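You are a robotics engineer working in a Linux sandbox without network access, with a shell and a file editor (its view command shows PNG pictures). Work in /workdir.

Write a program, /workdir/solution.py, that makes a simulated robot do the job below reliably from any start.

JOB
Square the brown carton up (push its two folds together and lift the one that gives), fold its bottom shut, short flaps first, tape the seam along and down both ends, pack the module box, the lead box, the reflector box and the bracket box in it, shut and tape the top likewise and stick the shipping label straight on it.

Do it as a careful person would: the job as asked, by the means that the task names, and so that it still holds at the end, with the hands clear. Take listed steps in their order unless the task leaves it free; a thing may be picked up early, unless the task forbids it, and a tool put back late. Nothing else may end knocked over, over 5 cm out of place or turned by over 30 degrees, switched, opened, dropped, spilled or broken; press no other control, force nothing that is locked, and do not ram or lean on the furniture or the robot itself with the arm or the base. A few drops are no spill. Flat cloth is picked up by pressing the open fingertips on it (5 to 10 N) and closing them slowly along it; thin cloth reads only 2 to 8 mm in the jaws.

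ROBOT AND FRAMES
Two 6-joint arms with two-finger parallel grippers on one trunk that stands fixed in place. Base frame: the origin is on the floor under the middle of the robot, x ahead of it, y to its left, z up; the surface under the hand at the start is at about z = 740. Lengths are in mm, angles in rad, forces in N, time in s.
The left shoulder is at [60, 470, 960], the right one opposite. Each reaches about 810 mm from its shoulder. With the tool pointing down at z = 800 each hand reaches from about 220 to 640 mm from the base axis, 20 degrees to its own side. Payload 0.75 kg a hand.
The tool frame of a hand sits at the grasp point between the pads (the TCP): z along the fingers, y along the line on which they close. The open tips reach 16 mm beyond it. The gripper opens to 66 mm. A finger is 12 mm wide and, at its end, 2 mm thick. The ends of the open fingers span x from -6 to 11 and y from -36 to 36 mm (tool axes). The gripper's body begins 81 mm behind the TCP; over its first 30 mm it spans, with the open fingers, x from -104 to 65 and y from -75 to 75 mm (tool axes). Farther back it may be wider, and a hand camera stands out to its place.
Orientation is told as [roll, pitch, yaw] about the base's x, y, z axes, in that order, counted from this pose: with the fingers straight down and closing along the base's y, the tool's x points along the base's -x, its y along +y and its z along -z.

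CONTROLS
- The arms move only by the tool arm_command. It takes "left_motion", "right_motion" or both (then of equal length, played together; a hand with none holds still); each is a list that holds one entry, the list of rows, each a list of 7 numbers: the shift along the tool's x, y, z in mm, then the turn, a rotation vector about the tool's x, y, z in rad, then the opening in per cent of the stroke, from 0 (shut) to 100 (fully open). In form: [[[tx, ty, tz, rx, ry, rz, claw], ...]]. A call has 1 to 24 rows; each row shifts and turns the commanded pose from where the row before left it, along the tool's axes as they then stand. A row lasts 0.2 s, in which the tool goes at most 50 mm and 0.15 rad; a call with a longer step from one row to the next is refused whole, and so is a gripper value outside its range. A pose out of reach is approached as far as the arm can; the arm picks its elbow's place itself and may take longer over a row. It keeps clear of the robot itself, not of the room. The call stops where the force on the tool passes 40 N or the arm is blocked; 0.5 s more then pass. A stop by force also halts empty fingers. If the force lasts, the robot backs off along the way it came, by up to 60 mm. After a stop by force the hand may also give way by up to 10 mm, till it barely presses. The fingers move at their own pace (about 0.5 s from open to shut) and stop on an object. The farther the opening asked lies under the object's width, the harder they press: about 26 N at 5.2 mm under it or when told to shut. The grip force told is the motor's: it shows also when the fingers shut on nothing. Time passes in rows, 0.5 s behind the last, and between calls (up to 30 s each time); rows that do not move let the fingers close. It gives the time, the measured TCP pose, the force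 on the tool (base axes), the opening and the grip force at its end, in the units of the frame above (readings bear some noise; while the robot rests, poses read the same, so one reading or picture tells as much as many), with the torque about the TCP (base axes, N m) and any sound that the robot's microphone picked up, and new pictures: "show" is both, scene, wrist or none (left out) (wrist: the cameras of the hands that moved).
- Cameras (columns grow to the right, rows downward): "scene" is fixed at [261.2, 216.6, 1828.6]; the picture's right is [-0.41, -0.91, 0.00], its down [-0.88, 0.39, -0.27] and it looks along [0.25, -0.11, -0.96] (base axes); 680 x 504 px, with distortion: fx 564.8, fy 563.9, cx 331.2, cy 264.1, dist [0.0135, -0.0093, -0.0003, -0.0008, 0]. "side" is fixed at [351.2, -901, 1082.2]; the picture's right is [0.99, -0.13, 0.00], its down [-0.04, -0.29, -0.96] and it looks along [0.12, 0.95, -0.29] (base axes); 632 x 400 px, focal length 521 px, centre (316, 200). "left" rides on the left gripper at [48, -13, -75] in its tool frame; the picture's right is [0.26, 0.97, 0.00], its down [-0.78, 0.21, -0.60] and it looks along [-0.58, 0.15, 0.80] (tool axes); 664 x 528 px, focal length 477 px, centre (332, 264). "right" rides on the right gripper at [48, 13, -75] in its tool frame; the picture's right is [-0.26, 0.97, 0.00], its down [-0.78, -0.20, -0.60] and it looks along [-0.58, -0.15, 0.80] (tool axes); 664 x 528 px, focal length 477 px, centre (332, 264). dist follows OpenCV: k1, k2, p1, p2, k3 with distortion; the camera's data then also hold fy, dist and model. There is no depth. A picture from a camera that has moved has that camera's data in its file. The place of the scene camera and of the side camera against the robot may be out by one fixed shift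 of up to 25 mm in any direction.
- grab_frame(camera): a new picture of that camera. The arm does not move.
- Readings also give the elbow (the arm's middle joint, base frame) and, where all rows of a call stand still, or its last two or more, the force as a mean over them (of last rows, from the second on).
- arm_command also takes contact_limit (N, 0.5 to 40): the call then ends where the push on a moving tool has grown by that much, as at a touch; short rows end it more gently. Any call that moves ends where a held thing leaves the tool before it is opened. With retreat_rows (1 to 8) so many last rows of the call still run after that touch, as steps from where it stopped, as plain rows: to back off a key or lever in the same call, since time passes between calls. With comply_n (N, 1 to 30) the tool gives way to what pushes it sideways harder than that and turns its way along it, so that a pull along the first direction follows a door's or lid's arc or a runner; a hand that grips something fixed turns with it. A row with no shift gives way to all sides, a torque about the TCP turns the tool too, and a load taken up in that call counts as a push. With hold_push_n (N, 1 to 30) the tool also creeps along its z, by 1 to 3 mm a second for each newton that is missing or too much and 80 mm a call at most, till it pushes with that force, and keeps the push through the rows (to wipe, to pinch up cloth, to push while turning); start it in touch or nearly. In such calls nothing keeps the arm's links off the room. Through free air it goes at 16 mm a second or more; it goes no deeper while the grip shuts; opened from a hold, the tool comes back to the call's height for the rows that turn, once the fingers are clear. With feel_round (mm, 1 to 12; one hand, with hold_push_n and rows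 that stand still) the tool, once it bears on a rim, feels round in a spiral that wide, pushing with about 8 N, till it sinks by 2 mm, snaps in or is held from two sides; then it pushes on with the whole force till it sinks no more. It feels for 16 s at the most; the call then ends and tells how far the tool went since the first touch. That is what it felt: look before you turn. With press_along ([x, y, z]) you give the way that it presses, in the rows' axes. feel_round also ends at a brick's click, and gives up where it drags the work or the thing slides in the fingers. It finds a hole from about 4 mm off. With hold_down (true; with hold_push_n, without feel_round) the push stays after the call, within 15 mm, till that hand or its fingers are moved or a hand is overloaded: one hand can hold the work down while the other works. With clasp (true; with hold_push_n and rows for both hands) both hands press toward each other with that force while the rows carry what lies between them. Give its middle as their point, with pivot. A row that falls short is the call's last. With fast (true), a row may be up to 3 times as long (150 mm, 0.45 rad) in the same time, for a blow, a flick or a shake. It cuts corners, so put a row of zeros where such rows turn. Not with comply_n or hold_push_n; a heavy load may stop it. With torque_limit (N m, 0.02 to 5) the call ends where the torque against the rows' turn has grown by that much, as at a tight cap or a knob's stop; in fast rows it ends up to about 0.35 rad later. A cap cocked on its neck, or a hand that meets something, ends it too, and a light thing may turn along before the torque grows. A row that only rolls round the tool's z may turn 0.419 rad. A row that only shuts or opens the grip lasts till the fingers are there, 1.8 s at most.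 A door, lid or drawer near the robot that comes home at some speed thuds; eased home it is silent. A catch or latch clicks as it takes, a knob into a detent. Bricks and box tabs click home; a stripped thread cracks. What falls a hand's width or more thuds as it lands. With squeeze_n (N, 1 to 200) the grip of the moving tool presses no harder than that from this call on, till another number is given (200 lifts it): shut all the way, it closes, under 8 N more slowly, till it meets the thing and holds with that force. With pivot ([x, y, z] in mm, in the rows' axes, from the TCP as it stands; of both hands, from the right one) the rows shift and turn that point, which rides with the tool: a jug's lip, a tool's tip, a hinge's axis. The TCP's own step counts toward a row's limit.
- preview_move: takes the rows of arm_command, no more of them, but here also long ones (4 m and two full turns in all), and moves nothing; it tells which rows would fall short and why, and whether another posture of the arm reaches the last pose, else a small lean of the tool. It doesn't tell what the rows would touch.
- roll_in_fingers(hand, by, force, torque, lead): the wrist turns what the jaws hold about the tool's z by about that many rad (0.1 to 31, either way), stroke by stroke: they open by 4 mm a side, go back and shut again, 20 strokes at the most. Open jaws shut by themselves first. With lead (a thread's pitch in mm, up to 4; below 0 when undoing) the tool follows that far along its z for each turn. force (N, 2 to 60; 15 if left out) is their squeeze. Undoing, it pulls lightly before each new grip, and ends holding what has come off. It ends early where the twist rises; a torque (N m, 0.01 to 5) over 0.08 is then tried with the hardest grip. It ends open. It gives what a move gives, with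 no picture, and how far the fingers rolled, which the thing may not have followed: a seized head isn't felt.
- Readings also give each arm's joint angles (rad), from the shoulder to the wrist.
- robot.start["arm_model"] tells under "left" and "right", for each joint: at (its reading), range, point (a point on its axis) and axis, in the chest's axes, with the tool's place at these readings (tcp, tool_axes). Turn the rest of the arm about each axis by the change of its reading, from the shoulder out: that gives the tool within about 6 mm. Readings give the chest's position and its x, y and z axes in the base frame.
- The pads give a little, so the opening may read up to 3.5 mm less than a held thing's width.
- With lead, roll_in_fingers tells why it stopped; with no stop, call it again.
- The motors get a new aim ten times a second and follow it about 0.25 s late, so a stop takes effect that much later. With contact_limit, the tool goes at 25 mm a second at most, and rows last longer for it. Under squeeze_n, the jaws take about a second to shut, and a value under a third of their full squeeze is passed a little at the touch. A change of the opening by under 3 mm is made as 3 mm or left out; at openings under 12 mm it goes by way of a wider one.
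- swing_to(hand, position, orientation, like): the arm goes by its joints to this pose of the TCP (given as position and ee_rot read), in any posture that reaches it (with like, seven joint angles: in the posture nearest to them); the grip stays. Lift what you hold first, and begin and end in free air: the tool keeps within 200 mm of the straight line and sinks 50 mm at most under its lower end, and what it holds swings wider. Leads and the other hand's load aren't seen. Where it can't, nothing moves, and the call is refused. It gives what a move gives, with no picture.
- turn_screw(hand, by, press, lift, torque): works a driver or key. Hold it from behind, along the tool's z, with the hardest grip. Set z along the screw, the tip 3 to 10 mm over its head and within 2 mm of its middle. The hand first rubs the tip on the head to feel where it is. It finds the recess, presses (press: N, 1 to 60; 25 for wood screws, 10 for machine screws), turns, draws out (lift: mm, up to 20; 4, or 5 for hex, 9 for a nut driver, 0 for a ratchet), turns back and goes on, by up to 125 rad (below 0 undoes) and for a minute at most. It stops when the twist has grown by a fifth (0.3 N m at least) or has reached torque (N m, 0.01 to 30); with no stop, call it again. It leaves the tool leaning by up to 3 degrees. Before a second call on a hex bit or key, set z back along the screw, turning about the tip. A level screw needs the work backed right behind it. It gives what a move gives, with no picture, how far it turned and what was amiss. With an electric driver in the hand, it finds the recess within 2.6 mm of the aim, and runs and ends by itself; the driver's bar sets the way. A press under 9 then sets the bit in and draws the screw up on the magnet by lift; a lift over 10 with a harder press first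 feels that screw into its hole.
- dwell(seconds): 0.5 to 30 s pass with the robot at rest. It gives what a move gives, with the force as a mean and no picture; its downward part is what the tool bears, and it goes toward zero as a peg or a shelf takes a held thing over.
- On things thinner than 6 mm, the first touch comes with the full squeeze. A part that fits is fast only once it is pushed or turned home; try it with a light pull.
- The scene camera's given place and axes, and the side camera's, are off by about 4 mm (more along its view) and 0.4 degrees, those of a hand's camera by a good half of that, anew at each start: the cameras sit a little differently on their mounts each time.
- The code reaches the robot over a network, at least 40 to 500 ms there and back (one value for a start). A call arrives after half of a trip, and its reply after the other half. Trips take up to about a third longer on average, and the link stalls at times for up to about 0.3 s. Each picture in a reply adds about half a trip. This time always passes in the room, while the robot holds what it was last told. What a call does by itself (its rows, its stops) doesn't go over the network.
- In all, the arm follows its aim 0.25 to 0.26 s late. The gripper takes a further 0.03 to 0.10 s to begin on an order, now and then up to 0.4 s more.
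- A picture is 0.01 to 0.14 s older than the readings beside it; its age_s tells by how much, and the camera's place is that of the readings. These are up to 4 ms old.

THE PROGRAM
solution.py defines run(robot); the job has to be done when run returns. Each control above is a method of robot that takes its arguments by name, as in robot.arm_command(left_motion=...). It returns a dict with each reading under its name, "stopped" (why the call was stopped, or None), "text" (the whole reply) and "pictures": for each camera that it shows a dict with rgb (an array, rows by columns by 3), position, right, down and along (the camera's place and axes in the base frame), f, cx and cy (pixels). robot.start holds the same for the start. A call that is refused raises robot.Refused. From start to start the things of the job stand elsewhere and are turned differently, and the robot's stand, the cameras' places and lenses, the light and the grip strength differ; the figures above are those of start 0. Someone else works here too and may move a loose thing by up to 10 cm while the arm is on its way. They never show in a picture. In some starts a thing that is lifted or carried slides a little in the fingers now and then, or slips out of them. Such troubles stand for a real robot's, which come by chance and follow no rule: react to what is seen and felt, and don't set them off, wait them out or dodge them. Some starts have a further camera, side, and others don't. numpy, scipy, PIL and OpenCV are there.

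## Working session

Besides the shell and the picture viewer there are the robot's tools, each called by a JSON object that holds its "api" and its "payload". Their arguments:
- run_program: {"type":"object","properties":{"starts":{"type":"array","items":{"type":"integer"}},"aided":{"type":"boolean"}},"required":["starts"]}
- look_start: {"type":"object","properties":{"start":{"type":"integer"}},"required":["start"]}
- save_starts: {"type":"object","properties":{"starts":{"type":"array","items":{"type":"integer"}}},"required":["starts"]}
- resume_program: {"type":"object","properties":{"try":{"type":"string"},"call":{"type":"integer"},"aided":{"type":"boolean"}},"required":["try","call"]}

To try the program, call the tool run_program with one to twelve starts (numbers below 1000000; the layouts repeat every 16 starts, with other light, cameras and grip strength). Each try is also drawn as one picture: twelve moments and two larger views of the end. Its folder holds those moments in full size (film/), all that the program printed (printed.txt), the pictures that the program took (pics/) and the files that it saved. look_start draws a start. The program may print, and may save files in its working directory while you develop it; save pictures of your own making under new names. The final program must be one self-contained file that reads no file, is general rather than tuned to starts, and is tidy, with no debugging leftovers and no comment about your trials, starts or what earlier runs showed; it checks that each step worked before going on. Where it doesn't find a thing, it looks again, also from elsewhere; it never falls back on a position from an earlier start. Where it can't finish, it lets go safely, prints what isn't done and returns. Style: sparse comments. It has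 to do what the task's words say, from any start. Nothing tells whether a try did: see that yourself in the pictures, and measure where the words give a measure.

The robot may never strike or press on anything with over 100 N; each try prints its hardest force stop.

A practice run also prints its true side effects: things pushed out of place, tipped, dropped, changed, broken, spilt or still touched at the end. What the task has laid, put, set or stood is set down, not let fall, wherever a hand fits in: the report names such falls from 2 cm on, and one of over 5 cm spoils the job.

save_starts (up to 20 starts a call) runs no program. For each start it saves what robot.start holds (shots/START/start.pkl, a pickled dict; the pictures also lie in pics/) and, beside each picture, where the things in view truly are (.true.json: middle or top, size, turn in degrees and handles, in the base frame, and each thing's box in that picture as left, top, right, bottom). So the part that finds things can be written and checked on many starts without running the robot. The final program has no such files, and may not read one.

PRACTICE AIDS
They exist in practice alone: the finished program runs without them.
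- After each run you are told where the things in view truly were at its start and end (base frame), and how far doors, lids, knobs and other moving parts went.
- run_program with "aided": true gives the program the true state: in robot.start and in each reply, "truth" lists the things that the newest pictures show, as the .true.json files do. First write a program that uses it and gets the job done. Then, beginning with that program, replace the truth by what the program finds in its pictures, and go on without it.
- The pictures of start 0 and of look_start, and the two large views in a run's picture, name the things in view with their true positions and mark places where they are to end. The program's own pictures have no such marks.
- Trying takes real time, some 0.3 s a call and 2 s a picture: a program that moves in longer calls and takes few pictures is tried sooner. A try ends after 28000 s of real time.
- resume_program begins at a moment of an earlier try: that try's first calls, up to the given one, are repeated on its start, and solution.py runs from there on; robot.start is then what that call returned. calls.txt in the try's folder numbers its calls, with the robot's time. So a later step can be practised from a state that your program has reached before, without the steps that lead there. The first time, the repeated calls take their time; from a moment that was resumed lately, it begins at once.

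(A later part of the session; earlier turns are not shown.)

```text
truly, at the end (base frame, mm): brown carton middle [372.0, 47.0, 868.0], turned -83.0 degrees; module box middle [260.0, 458.0, 758.0], turned 68.0 degrees; brown carton inside top [448.0, 57.0, 912.0], turned -83.0 degrees; lead box middle [380.0, 381.0, 755.0], turned -32.0 degrees; reflector box middle [375.0, 489.0, 751.0], turned -90.0 degrees; bracket box middle [369.0, -328.0, 756.0], turned 10.0 degrees; shipping label middle [555.0, 377.0, 815.0], turned -107.0 degrees; brown carton right bottom flap middle [429.0, -123.0, 955.0], turned to -0.8 degrees (shut 90.0, open 0.0); brown carton left bottom flap middle [406.0, 98.0, 952.0], turned to -0.1 degrees (shut 90.0, open 0.0); brown carton back bottom flap middle [463.0, -73.0, 958.0], turned to 1.2 degrees (shut 90.0, open 0.0); brown carton front bottom flap middle [373.0, 48.0, 957.0], turned to 1.2 degrees (shut 90.0, open 0.0); brown carton right wall middle [429.0, -124.0, 870.0], turned to 29.0 degrees (shut 90.0, open 0.0); brown carton left wall middle [406.0, 97.0, 867.0], turned to 29.0 degrees (shut 90.0, open 0.0); brown carton back wall middle [464.0, -74.0, 869.0], turned to 151.0 degrees (shut 90.0, open 0.0); brown carton right top flap middle [429.0, -125.0, 785.0], turned to -0.7 degrees (shut 90.0, open 0.0); brown carton left top flap middle [406.0, 96.0, 782.0], turned to -1.0 degrees (shut 90.0, open 0.0)
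truly, parts that move: brown carton back bottom flap turns from 90 (shut) to 0 (open) degrees: 0 at the start, -7.7 to 2.1 on the way, 1.2 at the end; brown carton back wall turns from 90 (shut) to 0 (open) degrees: 178 at the start, 102.2 to 178 on the way, 151 at the end; brown carton back top flap turns from 90 (shut) to 0 (open) degrees: 0 at the start, -1.1 to 1.3 on the way, 1.1 at the end; brown carton front bottom flap turns from 90 (shut) to 0 (open) degrees: 0 at the start, -6.5 to 1.3 on the way, 1.2 at the end; brown carton left bottom flap turns from 90 (shut) to 0 (open) degrees: 0 at the start, -3.7 to 7.7 on the way, -0.1 at the end; brown carton left wall turns from 90 (shut) to 0 (open) degrees: 2 at the start, 2 to 77.8 on the way, 29 at the end; brown carton front top flap turns from 90 (shut) to 0 (open) degrees: 0 at the start, 0 to 1.9 on the way, 1.1 at the end; brown carton left top flap turns from 90 (shut) to 0 (open) degrees: 0 at the start, -1.4 to 1.3 on the way, -1 at the end
   #155 arm_command: stopped in row 7 (right hand): the held thing left the tool; the commanded pose is now the measured one | STOPPED stopped in row 7 (right hand): the 
   #220 arm_command: stopped in row 8 (left hand): the held thing left the tool; the commanded pose is now the measured one | STOPPED stopped in row 8 (left hand): the he
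make square: the carton does not stay square
   #244 arm_command: stopped in row 8 (right hand): the held thing left the tool; the commanded pose is now the measured one | STOPPED stopped in row 8 (right hand): the 
   #375 arm_command: stopped in row 3 (right hand): the held thing left the tool; the commanded pose is now the measured one | STOPPED stopped in row 3 (right hand): the 
   #407 arm_command: stopped in row 3 (left hand): the force on the tool passed its limit at 40 N (the readings are from after the stop); the commanded pose is now the me
make square: stopped in row 3 (left hand): the force on the tool passed its limit at 40 N (the readings are from after the stop); the commanded pose is now the measured o
GAVE UP Failed(Failed('stopped in row 3 (left hand): the force on the tool passed its limit at 40 N (the readings are from after the stop); the commanded pose is now the 
end [411] | true [418. -14. 869.] az -83 axis [   0   -1 -100] th 29

start 100: the program ran to its end; ended at 1926 s after 814 calls; force stops 0; side effects: none; picture: runs/120_start100/film.png
truly, at the start (base frame, mm): brown carton middle [475.0, 105.0, 742.0], turned -90.0 degrees; module box middle [410.0, 472.0, 758.0], turned 82.0 degrees; brown carton inside top [430.0, 105.0, 818.0], turned -90.0 degrees; lead box middle [669.0, 140.0, 755.0], turned 77.0 degrees; reflector box middle [529.0, 462.0, 751.0], turned 18.0 degrees; bracket box middle [380.0, -439.0, 756.0], turned 107.0 degrees; shipping label middle [605.0, 320.0, 815.0], turned -90.0 degrees; label feeder middle [631.0, 320.0, 777.0], turned -90.0 degrees; brown carton left bottom flap middle [390.0, 140.0, 748.0], turned to 0.0 degrees (shut 90.0, open 0.0); brown carton left wall middle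 [475.0, 140.0, 748.0], turned to 2.0 degrees (shut 90.0, open 0.0); brown carton back bottom flap middle [386.0, -45.0, 751.0], turned to 0.0 degrees (shut 90.0, open 0.0); brown carton left top flap middle [560.0, 140.0, 748.0], turned to 0.0 degrees (shut 90.0, open 0.0); brown carton front bottom flap middle [386.0, 105.0, 742.0], turned to 0.0 degrees (shut 90.0, open 0.0); brown carton right bottom flap middle [390.0, -80.0, 744.0], turned to -0.0 degrees (shut 90.0, open 0.0); brown carton front top flap middle [564.0, 105.0, 742.0], turned to 0.0 degrees (shut 90.0, open 0.0); brown carton back wall middle [475.0, -45.0, 751.0], turned to 178.0 degrees (shut 90.0, open 0.0)
truly, at the end (base frame, mm): brown carton middle [346.0, -69.0, 792.0], turned 140.0 degrees; module box middle [427.0, 23.0, 765.0], turned 140.0 degrees; brown carton inside top [396.0, -10.0, 748.0], turned 140.0 degrees; lead box middle [372.0, -36.0, 758.0], turned 49.0 degrees; reflector box middle [378.0, -30.0, 784.0], turned 50.0 degrees; bracket box middle [375.0, -33.0, 811.0], turned 51.0 degrees; shipping label middle [416.0, 16.0, 845.0], turned -130.0 degrees
truly, parts that move: brown carton left bottom flap turns from 90 (shut) to 0 (open) degrees: 0 at the start, 0 to 141.5 on the way, 89.7 at the end; brown carton left wall turns from 90 (shut) to 0 (open) degrees: 2 at the start, 2 to 126.2 on the way, 89.9 at the end; brown carton back bottom flap turns from 90 (shut) to 0 (open) degrees: 0 at the start, -7.7 to 90.3 on the way, 90 at the end; brown carton left top flap turns from 90 (shut) to 0 (open) degrees: 0 at the start, -0.2 to 136.7 on the way, 90 at the end; brown carton front bottom flap turns from 90 (shut) to 0 (open) degrees: 0 at the start, -0.2 to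 90.3 on the way, 90 at the end; brown carton right bottom flap turns from 90 (shut) to 0 (open) degrees: -0 at the start, -0 to 140.4 on the way, 89.7 at the end; brown carton front top flap turns from 90 (shut) to 0 (open) degrees: 0 at the start, -100.7 to 90.3 on the way, 90.1 at the end; brown carton back wall turns from 90 (shut) to 0 (open) degrees: 178 at the start, 53.8 to 178 on the way, 90.1 at the end

start 101: the program ran to its end; ended at 1945 s after 860 calls; force stops 0; side effects: none; picture: runs/120_start101/film.png
truly, at the start (base frame, mm): brown carton middle [397.0, 156.0, 742.0], turned -86.0 degrees; module box middle [350.0, 440.0, 758.0], turned -79.0 degrees; brown carton inside top [352.0, 154.0, 818.0], turned -86.0 degrees; lead box middle [591.0, 153.0, 755.0], turned 21.0 degrees; reflector box middle [460.0, 347.0, 751.0], turned 139.0 degrees; bracket box middle [334.0, -355.0, 756.0], turned 131.0 degrees; shipping label middle [568.0, 412.0, 815.0], turned -98.0 degrees; brown carton back bottom flap middle [318.0, 1.0, 751.0], turned to 0.0 degrees (shut 90.0, open 0.0); brown carton back wall middle [407.0, 7.0, 751.0], turned to 178.0 degrees (shut 90.0, open 0.0); brown carton right bottom flap middle [324.0, -34.0, 744.0], turned to -0.0 degrees (shut 90.0, open 0.0); brown carton right wall middle [409.0, -28.0, 744.0], turned to 2.0 degrees (shut 90.0, open 0.0); brown carton left bottom flap middle [310.0, 186.0, 748.0], turned to 0.0 degrees (shut 90.0, open 0.0); brown carton back top flap middle [495.0, 13.0, 751.0], turned to 0.0 degrees (shut 90.0, open 0.0); brown carton left wall middle [394.0, 192.0, 748.0], turned to 2.0 degrees (shut 90.0, open 0.0); brown carton front bottom flap middle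 [308.0, 151.0, 742.0], turned to 0.0 degrees (shut 90.0, open 0.0); red tape gun middle [492.0, -162.0, 769.0], turned 10.0 degrees
truly, at the end (base frame, mm): brown carton middle [335.0, -49.0, 792.0], turned 147.0 degrees; module box middle [395.0, 57.0, 765.0], turned -32.0 degrees; brown carton inside top [377.0, 16.0, 748.0], turned 147.0 degrees; lead box middle [356.0, -5.0, 758.0], turned -121.0 degrees; reflector box middle [356.0, -9.0, 784.0], turned 59.0 degrees; bracket box middle [357.0, -6.0, 811.0], turned 59.0 degrees; shipping label middle [390.0, 44.0, 845.0], turned -122.0 degrees
truly, parts that move: brown carton back bottom flap turns from 90 (shut) to 0 (open) degrees: 0 at the start, -7.2 to 90.3 on the way, 90 at the end; brown carton back wall turns from 90 (shut) to 0 (open) degrees: 178 at the start, 56.5 to 178 on the way, 92.6 at the end; brown carton right bottom flap turns from 90 (shut) to 0 (open) degrees: -0 at the start, -0 to 141.7 on the way, 89.7 at the end; brown carton right wall turns from 90 (shut) to 0 (open) degrees: 2 at the start, 2 to 123.5 on the way, 87.4 at the end; brown carton left bottom flap turns from 90 (shut) to 0 (open) degrees: 0 at the start, 0 to 141.2 on the way, 89.7 at the end; brown carton back top flap turns from 90 (shut) to 0 (open) degrees: 0 at the start, -98.9 to 90.3 on the way, 90.3 at the end; brown carton left wall turns from 90 (shut) to 0 (open) degrees: 2 at the start, 2 to 123.5 on the way, 87.4 at the end; brown carton front bottom flap turns from 90 (shut) to 0 (open) degrees: 0 at the start, -1.2 to 90.3 on the way, 90 at the end
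calibrate: the left camera saw too little of the carton

start 102: the program ran to its end; ended at 2029 s after 787 calls; force stops 0; side effects: none; picture: runs/120_start102/film.png
truly, at the start (base frame, mm): brown carton middle [312.0, 40.0, 742.0], turned -87.0 degrees; module box middle [263.0, 326.0, 758.0], turned -70.0 degrees; brown carton inside top [267.0, 38.0, 818.0], turned -87.0 degrees; lead box middle [422.0, 255.0, 755.0], turned 1.0 degrees; reflector box middle [387.0, 405.0, 751.0], turned -109.0 degrees; bracket box middle [359.0, -483.0, 756.0], turned 117.0 degrees; shipping label middle [520.0, 286.0, 815.0], turned -82.0 degrees; brown carton back wall middle [320.0, -110.0, 751.0], turned to 178.0 degrees (shut 90.0, open 0.0); brown carton back top flap middle [409.0, -105.0, 751.0], turned to 0.0 degrees (shut 90.0, open 0.0); brown carton front top flap middle [401.0, 45.0, 742.0], turned to 0.0 degrees (shut 90.0, open 0.0); brown carton left wall middle [310.0, 75.0, 748.0], turned to 2.0 degrees (shut 90.0, open 0.0); brown carton back bottom flap middle [232.0, -115.0, 751.0], turned to 0.0 degrees (shut 90.0, open 0.0); brown carton left top flap middle [395.0, 80.0, 748.0], turned to 0.0 degrees (shut 90.0, open 0.0); brown carton front bottom flap middle [223.0, 35.0, 742.0], turned to 0.0 degrees (shut 90.0, open 0.0); brown carton left bottom flap middle [225.0, 70.0, 748.0], turned to 0.0 degrees (shut 90.0, open 0.0); label feeder middle [546.0, 290.0, 777.0], turned -82.0 degrees
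truly, at the end (base frame, mm): brown carton middle [356.0, -65.0, 792.0], turned 141.0 degrees; module box middle [434.0, 29.0, 765.0], turned -40.0 degrees; brown carton inside top [405.0, -5.0, 748.0], turned 141.0 degrees; lead box middle [380.0, -30.0, 758.0], turned -130.0 degrees; reflector box middle [384.0, -23.0, 784.0], turned -129.0 degrees; bracket box middle [381.0, -30.0, 811.0], turned 51.0 degrees; shipping label middle [424.0, 19.0, 845.0], turned -130.0 degrees
truly, parts that move: brown carton back wall turns from 90 (shut) to 0 (open) degrees: 178 at the start, 56.5 to 178 on the way, 90 at the end; brown carton back top flap turns from 90 (shut) to 0 (open) degrees: 0 at the start, -98.7 to 90.3 on the way, 90.3 at the end; brown carton front top flap turns from 90 (shut) to 0 (open) degrees: 0 at the start, -101.3 to 90.3 on the way, 90.2 at the end; brown carton left wall turns from 90 (shut) to 0 (open) degrees: 2 at the start, 2 to 123.5 on the way, 90 at the end; brown carton back bottom flap turns from 90 (shut) to 0 (open) degrees: 0 at the start, -6.6 to 90.3 on the way, 90 at the end; brown carton left top flap turns from 90 (shut) to 0 (open) degrees: 0 at the start, -0.2 to 136.7 on the way, 90 at the end; brown carton front bottom flap turns from 90 (shut) to 0 (open) degrees: 0 at the start, -2 to 90.3 on the way, 90 at the end; brown carton left bottom flap turns from 90 (shut) to 0 (open) degrees: 0 at the start, 0 to 139.2 on the way, 89.7 at the end

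start 103: the program ran to its end; ended at 264 s after 202 calls; force stops 3, the hardest at 43 N; side effects: none; picture: runs/120_start103/film.png
truly, at the start (base frame, mm): module box middle [347.0, 305.0, 758.0], turned -90.0 degrees; brown carton inside top [347.0, -2.0, 818.0], turned -75.0 degrees; lead box middle [455.0, 212.0, 755.0], turned -175.0 degrees; reflector box middle [412.0, 449.0, 751.0], turned 27.0 degrees; bracket box middle [306.0, -480.0, 756.0], turned -87.0 degrees; shipping label middle [574.0, 325.0, 815.0], turned -119.0 degrees; brown carton front bottom flap middle [304.0, -13.0, 742.0], turned to 0.0 degrees (shut 90.0, open 0.0); brown carton back bottom flap middle [344.0, -158.0, 751.0], turned to 0.0 degrees (shut 90.0, open 0.0); brown carton left bottom flap middle [298.0, 21.0, 748.0], turned to 0.0 degrees (shut 90.0, open 0.0); label feeder middle [596.0, 312.0, 777.0], turned -119.0 degrees; brown carton right bottom flap middle [357.0, -191.0, 744.0], turned to -0.0 degrees (shut 90.0, open 0.0); brown carton left wall middle [380.0, 44.0, 748.0], turned to 2.0 degrees (shut 90.0, open 0.0); brown carton back wall middle [429.0, -135.0, 751.0], turned to 178.0 degrees (shut 90.0, open 0.0); brown carton right wall middle [439.0, -169.0, 744.0], turned to 2.0 degrees (shut 90.0, open 0.0); brown carton left top flap middle [462.0, 66.0, 748.0], turned to 0.0 degrees (shut 90.0, open 0.0); brown carton front top flap middle [475.0, 34.0, 742.0], turned to 0.0 degrees (shut 90.0, open 0.0)
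truly, at the end (base frame, mm): brown carton middle [484.0, 42.0, 742.0], turned -101.0 degrees; module box middle [347.0, 305.0, 758.0], turned -90.0 degrees; brown carton inside top [440.0, 50.0, 819.0], turned -101.0 degrees; lead box middle [455.0, 212.0, 755.0], turned -175.0 degrees; reflector box middle [412.0, 449.0, 751.0], turned 27.0 degrees; bracket box middle [306.0, -480.0, 756.0], turned -87.0 degrees; shipping label middle [574.0, 325.0, 815.0], turned -119.0 degrees; brown carton front bottom flap middle [396.0, 58.0, 742.0], turned to -0.0 degrees (shut 90.0, open 0.0); brown carton left bottom flap middle [407.0, 92.0, 749.0], turned to -1.2 degrees (shut 90.0, open 0.0); brown carton right bottom flap middle [365.0, -124.0, 745.0], turned to 0.4 degrees (shut 90.0, open 0.0); brown carton back bottom flap middle [368.0, -89.0, 751.0], turned to 0.0 degrees (shut 90.0, open 0.0); brown carton right wall middle [449.0, -140.0, 744.0], turned to 2.0 degrees (shut 90.0, open 0.0); brown carton back wall middle [455.0, -106.0, 751.0], turned to 178.0 degrees (shut 90.0, open 0.0); brown carton left wall middle [490.0, 76.0, 748.0], turned to 2.0 degrees (shut 90.0, open 0.0); red tape gun middle [487.0, -302.0, 769.0], turned -8.0 degrees; brown carton right top flap middle [532.0, -156.0, 745.0], turned to 0.4 degrees (shut 90.0, open 0.0)
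truly, parts that move: brown carton front bottom flap turns from 90 (shut) to 0 (open) degrees: 0 at the start, -0.1 to 0.1 on the way, -0 at the end; brown carton back bottom flap turns from 90 (shut) to 0 (open) degrees: 0 at the start, 0 to 0 on the way, 0 at the end; brown carton left bottom flap turns from 90 (shut) to 0 (open) degrees: 0 at the start, -1.2 to 0.5 on the way, -1.2 at the end; brown carton right bottom flap turns from 90 (shut) to 0 (open) degrees: -0 at the start, -0 to 0.4 on the way, 0.4 at the end; brown carton left wall turns from 90 (shut) to 0 (open) degrees: 2 at the start, 2 to 2 on the way, 2 at the end; brown carton back wall turns from 90 (shut) to 0 (open) degrees: 178 at the start, 178 to 178 on the way, 178 at the end; brown carton right wall turns from 90 (shut) to 0 (open) degrees: 2 at the start, 2 to 2 on the way, 2 at the end; brown carton left top flap turns from 90 (shut) to 0 (open) degrees: 0 at the start, 0 to 0 on the way, 0 at the end
   #98 arm_command: stopped in row 12 (right hand): the force on the tool passed its limit at 41 N (the readings are from after the stop); the commanded pose is now the m
open flat: stopped in row 12 (right hand): the force on the tool passed its limit at 41 N (the readings are from after the stop); the commanded pose is now the measured o
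   #147 arm_command: stopped in row 10 (right hand): the force on the tool passed its limit at 43 N (the readings are from after the stop); the commanded pose is now the 
open flat: stopped in row 10 (right hand): the force on the tool passed its limit at 43 N (the readings are from after the stop); the commanded pose is now the measured o
   #198 arm_command: stopped in row 10 (right hand): the force on the tool passed its limit at 43 N (the readings are from after the stop); the commanded pose is now the 
open flat: stopped in row 10 (right hand): the force on the tool passed its limit at 43 N (the readings are from after the stop); the commanded pose is now the measured o
GAVE UP Failed('stopped in row 10 (right hand): the force on the tool passed its limit at 43 N (the readings are from after the stop); the commanded pose is now the measu
end [202] | true [469. -32. 746.] az 79 axis [ 98 -19   0] th 2

start 104: the program ran to its end; ended at 1577 s after 657 calls; force stops 0; side effects: none; picture: runs/120_start104/film.png
truly, at the start (base frame, mm): brown carton middle [475.0, -45.0, 742.0], turned -90.0 degrees; module box middle [356.0, 291.0, 758.0], turned 65.0 degrees; brown carton inside top [430.0, -45.0, 818.0], turned -90.0 degrees; lead box middle [506.0, 115.0, 755.0], turned 91.0 degrees; reflector box middle [483.0, 235.0, 751.0], turned -49.0 degrees; bracket box middle [482.0, -531.0, 756.0], turned 168.0 degrees; shipping label middle [605.0, 170.0, 815.0], turned -90.0 degrees; brown carton left bottom flap middle [390.0, -10.0, 748.0], turned to 0.0 degrees (shut 90.0, open 0.0); brown carton back bottom flap middle [386.0, -195.0, 751.0], turned to 0.0 degrees (shut 90.0, open 0.0); brown carton left wall middle [475.0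, -10.0, 748.0], turned to 2.0 degrees (shut 90.0, open 0.0); brown carton right bottom flap middle [390.0, -230.0, 744.0], turned to -0.0 degrees (shut 90.0, open 0.0); brown carton back wall middle [475.0, -195.0, 751.0], turned to 178.0 degrees (shut 90.0, open 0.0); brown carton front bottom flap middle [386.0, -45.0, 742.0], turned to 0.0 degrees (shut 90.0, open 0.0); brown carton right wall middle [475.0, -230.0, 744.0], turned to 2.0 degrees (shut 90.0, open 0.0); label feeder middle [631.0, 170.0, 777.0], turned -90.0 degrees; brown carton left top flap middle [560.0, -10.0, 748.0], turned to 0.0 degrees (shut 90.0, open 0.0)
truly, at the end (base frame, mm): brown carton middle [340.0, -58.0, 792.0], turned 128.0 degrees; module box middle [435.0, 19.0, 765.0], turned -53.0 degrees; lead box middle [372.0, -31.0, 758.0], turned 38.0 degrees; reflector box middle [375.0, -25.0, 784.0], turned -141.0 degrees; bracket box middle [375.0, -29.0, 811.0], turned 39.0 degrees; shipping label middle [605.0, 170.0, 815.0], turned -90.0 degrees; sensor housing middle [415.0, 875.0, 751.0], turned -96.0 degrees
truly, parts that move: brown carton left bottom flap turns from 90 (shut) to 0 (open) degrees: 0 at the start, 0 to 140.3 on the way, 89.7 at the end; brown carton back bottom flap turns from 90 (shut) to 0 (open) degrees: 0 at the start, -6.5 to 90.3 on the way, 90 at the end; brown carton left wall turns from 90 (shut) to 0 (open) degrees: 2 at the start, 2 to 125 on the way, 87.4 at the end; brown carton right bottom flap turns from 90 (shut) to 0 (open) degrees: -0 at the start, -0 to 140.9 on the way, 89.7 at the end; brown carton back wall turns from 90 (shut) to 0 (open) degrees: 178 at the start, 55 to 178 on the way, 92.6 at the end; brown carton front bottom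 flap turns from 90 (shut) to 0 (open) degrees: 0 at the start, -1.7 to 90.3 on the way, 90 at the end; brown carton right wall turns from 90 (shut) to 0 (open) degrees: 2 at the start, 2 to 125 on the way, 87.4 at the end; brown carton left top flap turns from 90 (shut) to 0 (open) degrees: 0 at the start, 0 to 136.7 on the way, 91.7 at the end
   #148 arm_command: stopped in row 3 (right hand): the held thing left the tool; the commanded pose is now the measured one | STOPPED stopped in row 3 (right hand): the 
   #291 swing_to: heard: thud | stopped (right hand): the held thing left the tool; the commanded pose is now the measured one | STOPPED stopped (right hand): the held th
tape seam: stopped (right hand): the held thing left the tool; the commanded pose is now the measured one
slide home: the right hand finds no way to get there
fold long flaps: the right hand finds no way to get there
fold long flaps: the right hand finds no way to get there
fold long flaps: the right hand finds no way to get there
GAVE UP Failed('the right hand finds no way to get there') ['fold_long_flaps:2063', 'arrange:2171', 'with_room:1609', 'cheapest:531', 'cheapest:524', 'trial:1598', 'plan_
end [657] | true [([340.0, -58.0, 792.0], 128.0, 90)]

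start 105: the program ran to its end; ended at 1937 s after 775 calls; force stops 0; side effects: none; picture: runs/120_start105/film.png
truly, at the start (base frame, mm): brown carton middle [430.0, 44.0, 742.0], turned -101.0 degrees; module box middle [310.0, 286.0, 758.0], turned 111.0 degrees; brown carton inside top [386.0, 52.0, 818.0], turned -101.0 degrees; lead box middle [417.0, 284.0, 755.0], turned -106.0 degrees; reflector box middle [403.0, 440.0, 751.0], turned -19.0 degrees; bracket box middle [435.0, -485.0, 756.0], turned 88.0 degrees; shipping label middle [600.0, 293.0, 815.0], turned -91.0 degrees; brown carton back bottom flap middle [315.0, -87.0, 751.0], turned to 0.0 degrees (shut 90.0, open 0.0); brown carton back wall middle [402.0, -104.0, 751.0], turned to 178.0 degrees (shut 90.0, open 0.0); brown carton right bottom flap middle [312.0, -123.0, 744.0], turned to -0.0 degrees (shut 90.0, open 0.0); brown carton front bottom flap middle [342.0, 60.0, 742.0], turned to 0.0 degrees (shut 90.0, open 0.0); brown carton right wall middle [396.0, -138.0, 744.0], turned to 2.0 degrees (shut 90.0, open 0.0); brown carton left bottom flap middle [352.0, 94.0, 748.0], turned to 0.0 degrees (shut 90.0, open 0.0); brown carton left wall middle [436.0, 78.0, 748.0], turned to 2.0 degrees (shut 90.0, open 0.0); brown carton back top flap middle [489.0, -120.0, 751.0], turned to 0.0 degrees (shut 90.0, open 0.0); brown carton front top flap middle [517.0, 27.0, 742.0], turned to 0.0 degrees (shut 90.0, open 0.0)
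truly, at the end (base frame, mm): brown carton middle [383.0, -53.0, 792.0], turned 142.0 degrees; module box middle [456.0, 46.0, 765.0], turned 142.0 degrees; brown carton inside top [430.0, 8.0, 748.0], turned 142.0 degrees; lead box middle [407.0, -17.0, 758.0], turned -128.0 degrees; reflector box middle [408.0, -16.0, 784.0], turned 52.0 degrees; bracket box middle [411.0, -15.0, 811.0], turned -128.0 degrees; shipping label middle [409.0, -15.0, 845.0], turned -129.0 degrees
truly, parts that move: brown carton back bottom flap turns from 90 (shut) to 0 (open) degrees: 0 at the start, -6.8 to 90.3 on the way, 90 at the end; brown carton back wall turns from 90 (shut) to 0 (open) degrees: 178 at the start, 55.9 to 178 on the way, 91.8 at the end; brown carton right bottom flap turns from 90 (shut) to 0 (open) degrees: -0 at the start, -0 to 141.5 on the way, 89.7 at the end; brown carton front bottom flap turns from 90 (shut) to 0 (open) degrees: 0 at the start, -0.2 to 90.3 on the way, 90.1 at the end; brown carton right wall turns from 90 (shut) to 0 (open) degrees: 2 at the start, 2 to 124.1 on the way, 88.2 at the end; brown carton left bottom flap turns from 90 (shut) to 0 (open) degrees: 0 at the start, 0 to 140.9 on the way, 89.7 at the end; brown carton left wall turns from 90 (shut) to 0 (open) degrees: 2 at the start, 2 to 124.1 on the way, 88.2 at the end; brown carton back top flap turns from 90 (shut) to 0 (open) degrees: 0 at the start, -99.6 to 90.4 on the way, 90.1 at the end

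start 106: the program ran to its end; ended at 1283 s after 633 calls; force stops 0; side effects: wp bracket is still touched; picture: runs/120_start106/film.png
truly, at the start (base frame, mm): brown carton middle [440.0, -5.0, 742.0], turned -77.0 degrees; module box middle [536.0, 323.0, 758.0], turned 170.0 degrees; brown carton inside top [397.0, -15.0, 818.0], turned -77.0 degrees; lead box middle [294.0, 340.0, 755.0], turned 82.0 degrees; reflector box middle [410.0, 228.0, 751.0], turned -180.0 degrees; bracket box middle [412.0, -549.0, 756.0], turned 47.0 degrees; shipping label middle [583.0, 154.0, 815.0], turned -86.0 degrees; brown carton left bottom flap middle [349.0, 11.0, 748.0], turned to 0.0 degrees (shut 90.0, open 0.0); brown carton front bottom flap middle [353.0, -24.0, 742.0], turned to 0.0 degrees (shut 90.0, open 0.0); brown carton left wall middle [432.0, 30.0, 748.0], turned to 2.0 degrees (shut 90.0, open 0.0); brown carton back bottom flap middle [387.0, -171.0, 751.0], turned to 0.0 degrees (shut 90.0, open 0.0); brown carton left top flap middle [515.0, 49.0, 748.0], turned to 0.0 degrees (shut 90.0, open 0.0); brown carton right bottom flap middle [398.0, -204.0, 744.0], turned to -0.0 degrees (shut 90.0, open 0.0); label feeder middle [609.0, 156.0, 777.0], turned -86.0 degrees; brown carton back wall middle [473.0, -151.0, 751.0], turned to 178.0 degrees (shut 90.0, open 0.0); brown carton front top flap middle [527.0, 15.0, 742.0], turned to 0.0 degrees (shut 90.0, open 0.0)
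truly, at the end (base frame, mm): brown carton middle [383.0, -78.0, 792.0], turned 166.0 degrees; module box middle [415.0, 40.0, 765.0], turned 165.0 degrees; reflector box middle [393.0, -34.0, 785.0], turned -105.0 degrees; bracket box middle [397.0, -21.0, 969.0], turned -104.0 degrees; shipping label middle [583.0, 154.0, 815.0], turned -86.0 degrees; brown carton front top flap middle [375.0, -109.0, 863.0], turned to -58.2 degrees (shut 90.0, open 0.0); brown carton right top flap middle [293.0, 25.0, 877.0], turned to -0.0 degrees (shut 90.0, open 0.0); brown carton left top flap middle [510.0, -31.0, 877.0], turned to 0.0 degrees (shut 90.0, open 0.0); brown carton back top flap middle [427.0, 102.0, 864.0], turned to -56.2 degrees (shut 90.0, open 0.0); brown carton back wall middle [419.0, 71.0, 792.0], turned to 91.0 degrees (shut 90.0, open 0.0); brown carton right wall middle [293.0, 25.0, 792.0], turned to 89.0 degrees (shut 90.0, open 0.0); brown carton left wall middle [510.0, -31.0, 792.0], turned to 89.0 degrees (shut 90.0, open 0.0); brown carton front bottom flap middle [393.0, -41.0, 742.0], turned to 90.1 degrees (shut 90.0, open 0.0); brown carton back bottom flap middle [410.0, 34.0, 742.0], turned to 90.0 degrees (shut 90.0, open 0.0); brown carton left bottom flap middle [472.0, -22.0, 745.0], turned to 89.8 degrees (shut 90.0, open 0.0); brown carton right bottom flap middle [330.0, 16.0, 745.0], turned to 89.8 degrees (shut 90.0, open 0.0)
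truly, parts that move: brown carton left bottom flap turns from 90 (shut) to 0 (open) degrees: 0 at the start, 0 to 141.7 on the way, 89.8 at the end; brown carton front bottom flap turns from 90 (shut) to 0 (open) degrees: 0 at the start, -2.1 to 90.3 on the way, 90.1 at the end; brown carton left wall turns from 90 (shut) to 0 (open) degrees: 2 at the start, 2 to 125.8 on the way, 89 at the end; brown carton back bottom flap turns from 90 (shut) to 0 (open) degrees: 0 at the start, -7.7 to 90.3 on the way, 90 at the end; brown carton left top flap turns from 90 (shut) to 0 (open) degrees: 0 at the start, 0 to 0 on the way, 0 at the end; brown carton right bottom flap turns from 90 (shut) to 0 (open) degrees: -0 at the start, -0 to 140.3 on the way, 89.8 at the end; brown carton back wall turns from 90 (shut) to 0 (open) degrees: 178 at the start, 54.2 to 178 on the way, 91 at the end; brown carton front top flap turns from 90 (shut) to 0 (open) degrees: 0 at the start, -99.6 to 3 on the way, -58.2 at the end
pack: the right hand cannot reach [396. -25. 898.]
   #612 swing_to: stopped (right hand): the held thing left the tool; the commanded pose is now the measured one | STOPPED stopped (right hand): the held thing left the t
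pack: stopped (right hand): the held thing left the tool; the commanded pose is now the measured one
pack: the right hand cannot reach [396. -25. 898.]
GAVE UP Failed('the right hand cannot reach [396. -25. 898.]') ['pack:2869', 'put_in:2855', 'move:344', 'play:315']
end [633] | true [401.  -3. 792.] az -15 axis [  0   0 100] th 89 bb=90 bt=-56 fb=90 ft=-58 lb=90 rb=90

start 107: the program ran to its end; ended at 1844 s after 827 calls; force stops 0; side effects: none; picture: runs/120_start107/film.png
truly, at the start (base frame, mm): brown carton middle [425.0, 55.0, 742.0], turned -90.0 degrees; module box middle [315.0, 315.0, 758.0], turned -88.0 degrees; brown carton inside top [380.0, 55.0, 818.0], turned -90.0 degrees; lead box middle [408.0, 321.0, 755.0], turned 24.0 degrees; reflector box middle [430.0, 435.0, 751.0], turned -18.0 degrees; bracket box middle [387.0, -498.0, 756.0], turned 164.0 degrees; shipping label middle [555.0, 270.0, 815.0], turned -90.0 degrees; brown carton back bottom flap middle [336.0, -95.0, 751.0], turned to 0.0 degrees (shut 90.0, open 0.0); brown carton front bottom flap middle [336.0, 55.0, 742.0], turned to 0.0 degrees (shut 90.0, open 0.0); brown carton left bottom flap middle [340.0, 90.0, 748.0], turned to 0.0 degrees (shut 90.0, open 0.0); brown carton right bottom flap middle [340.0, -130.0, 744.0], turned to -0.0 degrees (shut 90.0, open 0.0); brown carton back wall middle [425.0, -95.0, 751.0], turned to 178.0 degrees (shut 90.0, open 0.0); brown carton left wall middle [425.0, 90.0, 748.0], turned to 2.0 degrees (shut 90.0, open 0.0); brown carton right wall middle [425.0, -130.0, 744.0], turned to 2.0 degrees (shut 90.0, open 0.0); label feeder middle [581.0, 270.0, 777.0], turned -90.0 degrees; brown carton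 back top flap middle [514.0, -95.0, 751.0], turned to 0.0 degrees (shut 90.0, open 0.0)
truly, at the end (base frame, mm): brown carton middle [357.0, -71.0, 792.0], turned 140.0 degrees; module box middle [433.0, 22.0, 765.0], turned 141.0 degrees; brown carton inside top [406.0, -12.0, 748.0], turned 140.0 degrees; lead box middle [382.0, -37.0, 758.0], turned -130.0 degrees; reflector box middle [384.0, -29.0, 784.0], turned 51.0 degrees; bracket box middle [386.0, -37.0, 811.0], turned 50.0 degrees; shipping label middle [426.0, 13.0, 845.0], turned -130.0 degrees
truly, parts that move: brown carton back bottom flap turns from 90 (shut) to 0 (open) degrees: 0 at the start, -7.6 to 90.3 on the way, 90 at the end; brown carton front bottom flap turns from 90 (shut) to 0 (open) degrees: 0 at the start, -0.3 to 90.3 on the way, 90 at the end; brown carton left bottom flap turns from 90 (shut) to 0 (open) degrees: 0 at the start, 0 to 140.1 on the way, 89.7 at the end; brown carton right bottom flap turns from 90 (shut) to 0 (open) degrees: -0 at the start, -0 to 140.9 on the way, 89.7 at the end; brown carton back wall turns from 90 (shut) to 0 (open) degrees: 178 at the start, 53.8 to 178 on the way, 90 at the end; brown carton left wall turns from 90 (shut) to 0 (open) degrees: 2 at the start, 2 to 126.2 on the way, 90 at the end; brown carton right wall turns from 90 (shut) to 0 (open) degrees: 2 at the start, 2 to 126.2 on the way, 90 at the end; brown carton back top flap turns from 90 (shut) to 0 (open) degrees: 0 at the start, -99.3 to 90.3 on the way, 90.3 at the end
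```

```bash
cd /workdir && cut -c1-230 runs/120_start103/log.txt; echo; cut -c1-230 runs/120_start99/log.txt
```

```text
== ck_00_calibrate: call 55 t 68 cpu 4
  survey [57] [388.   6.] az 15 lying th 2 short 0 long 0 | true [([390.0, 10.0, 742.0], -75.0, 0)] tape gun [ 484.1 -303.3   -8.9] label [572.4 319.7 -29.5] module box [347.  301.2  89.6] lead box [453.7 207.6   5. ] reflector bo
== ck_01_take_stock: call 57 t 68 cpu 5
  survey [58] [388.   6.] az 15 lying th 1 short 0 long 0 | true [([390.0, 10.0, 742.0], -75.0, 0)]
  survey [59] [388.   6.] az 15 lying th 2 short 0 long 0 | true [([390.0, 10.0, 742.0], -75.0, 0)]
  glance [67] | true [409. -62. 746.] az -75 axis [96 26  0] th 2 
  glance [88] | true [467. -31. 746.] az 79 axis [ 98 -19   0] th 2 
   #98 arm_command: stopped in row 12 (right hand): the force on the tool passed its limit at 41 N (the readings are from after the stop); the commanded pose is now the measured one | STOPPED stopped in row 12 (right han
open flat: stopped in row 12 (right hand): the force on the tool passed its limit at 41 N (the readings are from after the stop); the commanded pose is now the measured one
    misses left [ 0.2 -2.3  0.9] F [-2.3, 2.3, 5.8] w 0.0 right [0. 0. 0.] F [-4.0, -5.3, 9.4] w 65.1
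  survey [107] [482.  38.] az -12 lying th 1 short 0 long 0 | true [([483.0, 42.0, 742.0], -101.0, 0)]
  survey [108] [482.  38.] az -12 lying th 2 short 0 long 0 | true [([483.0, 42.0, 742.0], -101.0, 0)]
  glance [116] | true [468. -31. 746.] az 79 axis [ 98 -20   0] th 2 
  glance [137] | true [467. -30. 746.] az 79 axis [ 98 -18   0] th 2 
   #147 arm_command: stopped in row 10 (right hand): the force on the tool passed its limit at 43 N (the readings are from after the stop); the commanded pose is now the measured one | STOPPED stopped in row 10 (right han
open flat: stopped in row 10 (right hand): the force on the tool passed its limit at 43 N (the readings are from after the stop); the commanded pose is now the measured one
    misses left [ 0.4 -1.5  1. ] F [-2.0, 2.8, 6.6] w 0.0 right [0. 0. 0.] F [-5.7, -5.6, 11.8] w 65.1
  survey [156] [481.  38.] az -11 lying th 1 short 0 long 0 | true [([483.0, 42.0, 742.0], -101.0, 0)]
  survey [157] [481.  38.] az -11 lying th 2 short 0 long 0 | true [([483.0, 42.0, 742.0], -101.0, 0)]
  glance [165] | true [469. -32. 746.] az 79 axis [ 98 -18   0] th 2 
  glance [186] | true [467. -30. 746.] az 79 axis [ 98 -19   0] th 2 
   #198 arm_command: stopped in row 10 (right hand): the force on the tool passed its limit at 43 N (the readings are from after the stop); the commanded pose is now the measured one | STOPPED stopped in row 10 (right han
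open flat: stopped in row 10 (right hand): the force on the tool passed its limit at 43 N (the readings are from after the stop); the commanded pose is now the measured one
    misses left [0.4 0.4 1.2] F [-1.7, 2.2, 5.7] w 0.0 right [0. 0. 0.] F [-4.6, -5.6, 11.9] w 65.1
GAVE UP Failed('stopped in row 10 (right hand): the force on the tool passed its limit at 43 N (the readings are from after the stop); the commanded pose is now the measured one') ['open_flat:1847', 'lift_fold:1824', 'move:344', '
== ck_failed: call 200 t 264 cpu 14
end [202] | true [469. -32. 746.] az 79 axis [ 98 -19   0] th 2 

== ck_00_calibrate: call 55 t 71 cpu 4
  survey [57] [389. 115.] az -19 lying th 2 short 0 long 0 | true [([389.0, 115.0, 742.0], -110.0, 0)] tape gun [ 491.1 -171.     3.9] label [553.2 375.6 -16.5] module box [259.7 456.5  67.8] lead box [380.7 380.9 -31.4] reflector
== ck_01_take_stock: call 57 t 71 cpu 5
  survey [58] [389. 115.] az -19 lying th 1 short 0 long 0 | true [([389.0, 115.0, 742.0], -110.0, 0)]
  survey [59] [389. 115.] az -19 lying th 2 short 0 long 0 | true [([389.0, 115.0, 742.0], -110.0, 0)]
  glance [68] | true [364.  44. 747.] az 70 axis [ 94 -34   0] th 2 
  glance [89] | true [461. 115. 747.] az 83 axis [ 99 -12   0] th 2 
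   #110 arm_command: left hand out of reach, approached as far as the arm can: row 6 (row 6: the arm would meet the robot's body; short by 6.0 mm and 0.0 rad)
  survey [121] [470. 188.] az -7 lying th 45 short 0 long 0 | true [([472.0, 189.0, 742.0], -97.0, 0)]
== ck_02_open_flat: call 121 t 169 cpu 8
  glance [128] | true [465. 135. 794.] az 83 axis [ 99 -12   0] th 43 
  survey [138] [421. 134.] az -93 177 th 53 short 0 long 0 | true [([361.0, 181.0, 866.0], -94.0, 90)]
== ck_03_stand_up: call 138 t 194 cpu 9
  survey [139] [421. 134.] az -93 177 th 53 short 0 long 0 | true [([361.0, 181.0, 866.0], -94.0, 90)]
  glance [146] | true [421. 134. 866.] az 86 axis [   0    0 -100] th 55 
   #155 arm_command: stopped in row 7 (right hand): the held thing left the tool; the commanded pose is now the measured one | STOPPED stopped in row 7 (right hand): the held thing left the tool; the commanded pose is now
  survey [162] [424.  85.] az 91 177 th 33 short 0 long 0 | true [([379.0, 146.0, 866.0], -89.0, 90)]
  glance [169] | true [425.  85. 866.] az -89 axis [   0    0 -100] th 34 
  survey [183] [445.  90.] az 92 177 th 28 short 0 long 0 | true [([405.0, 155.0, 866.0], -88.0, 90)]
  glance [190] | true [446.  91. 866.] az -88 axis [   0    0 -100] th 29 
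  survey [204] [444.  88.] az 91 177 th 28 short 0 long 0 | true [([406.0, 155.0, 866.0], -89.0, 90)]
  glance [211] | true [444.  89. 866.] az -90 axis [   0    0 -100] th 29 
   #220 arm_command: stopped in row 8 (left hand): the held thing left the tool; the commanded pose is now the measured one | STOPPED stopped in row 8 (left hand): the held thing left the tool; the commanded pose is now t
  survey [227] [431.  83.] az 93 177 th 27 short 0 long 0 | true [([391.0, 148.0, 866.0], -87.0, 90)]
make square: the carton does not stay square
    misses left [-0.4  0.5  1.3] F [1.5, 0.0, -3.1] w 39.8 right [0.2 0.  0.2] F [4.7, -4.9, 2.8] w 39.8
  survey [228] [431.  83.] az 93 177 th 27 short 0 long 0 | true [([391.0, 148.0, 866.0], -87.0, 90)]
  glance [235] | true [432.  84. 866.] az -87 axis [   0    0 -100] th 28 
   #244 arm_command: stopped in row 8 (right hand): the held thing left the tool; the commanded pose is now the measured one | STOPPED stopped in row 8 (right hand): the held thing left the tool; the commanded pose is now
  survey [251] [416.  86.] az 90 177 th 28 short 0 long 0 | true [([379.0, 151.0, 866.0], -90.0, 90)]
  glance [258] | true [417.  85. 866.] az -90 axis [   0    0 -100] th 28 
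  survey [272] [443.  92.] az 92 177 th 28 short 0 long 0 | true [([403.0, 158.0, 866.0], -88.0, 90)]
  glance [279] | true [444.  93. 866.] az -88 axis [   0    0 -100] th 29 
  survey [293] [444.  92.] az 92 177 th 28 short 0 long 0 | true [([404.0, 159.0, 866.0], -88.0, 90)]
  glance [300] | true [444.  94. 866.] az -88 axis [   0    0 -100] th 29 
   #309 arm_command: stopped in row 3 (left hand): the held thing left the tool; the commanded pose is now the measured one | STOPPED stopped in row 3 (left hand): the held thing left the tool; the commanded pose is now t
  survey [317] [430. 104.] az 91 177 th 26 short 0 long 0 | true [([394.0, 171.0, 866.0], -89.0, 90)]
make square: the carton does not stay square
    misses left [-0.5  0.6  1.3] F [2.7, 1.7, -3.6] w 39.8 right [0.5 0.1 0.1] F [4.4, -4.9, 3.0] w 40.7
  survey [318] [430. 104.] az 91 177 th 26 short 0 long 0 | true [([394.0, 171.0, 866.0], -89.0, 90)]
  glance [325] | true [431. 105. 866.] az -89 axis [   0    0 -100] th 28 
  survey [339] [441.  89.] az 92 177 th 27 short 0 long 0 | true [([402.0, 155.0, 866.0], -88.0, 90)]
  glance [346] | true [441.  90. 866.] az -89 axis [   0    0 -100] th 28 
  survey [360] [445.  90.] az 92 177 th 27 short 0 long 0 | true [([406.0, 157.0, 866.0], -88.0, 90)]
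  glance [367] | true [445.  92. 866.] az -88 axis [   0    0 -100] th 28 
   #375 arm_command: stopped in row 3 (right hand): the held thing left the tool; the commanded pose is now the measured one | STOPPED stopped in row 3 (right hand): the held thing left the tool; the commanded pose is now
  survey [390] [431.  -6.] az 86 177 th 20 short 0 long 0 | true [434.   2. 868.] az 86 axis [   5    0 -100] th 29 
  glance [399] | true [434.   2. 868.] az 86 axis [   5    0 -100] th 29 
   #407 arm_command: stopped in row 3 (left hand): the force on the tool passed its limit at 40 N (the readings are from after the stop); the commanded pose is now the measured one | STOPPED stopped in row 3 (left hand): 
make square: stopped in row 3 (left hand): the force on the tool passed its limit at 40 N (the readings are from after the stop); the commanded pose is now the measured one
    misses left [0. 0. 0.] F [-0.9, 1.2, 1.4] w 40.0 right [0. 0. 0.] F [9.2, 1.1, 1.0] w 39.8
GAVE UP Failed(Failed('stopped in row 3 (left hand): the force on the tool passed its limit at 40 N (the readings are from after the stop); the commanded pose is now the measured one')) ['make_square:1955', 'squeeze:1938', 'check:
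== ck_failed: call 409 t 632 cpu 25
end [411] | true [418. -14. 869.] az -83 axis [   0   -1 -100] th 29 
```

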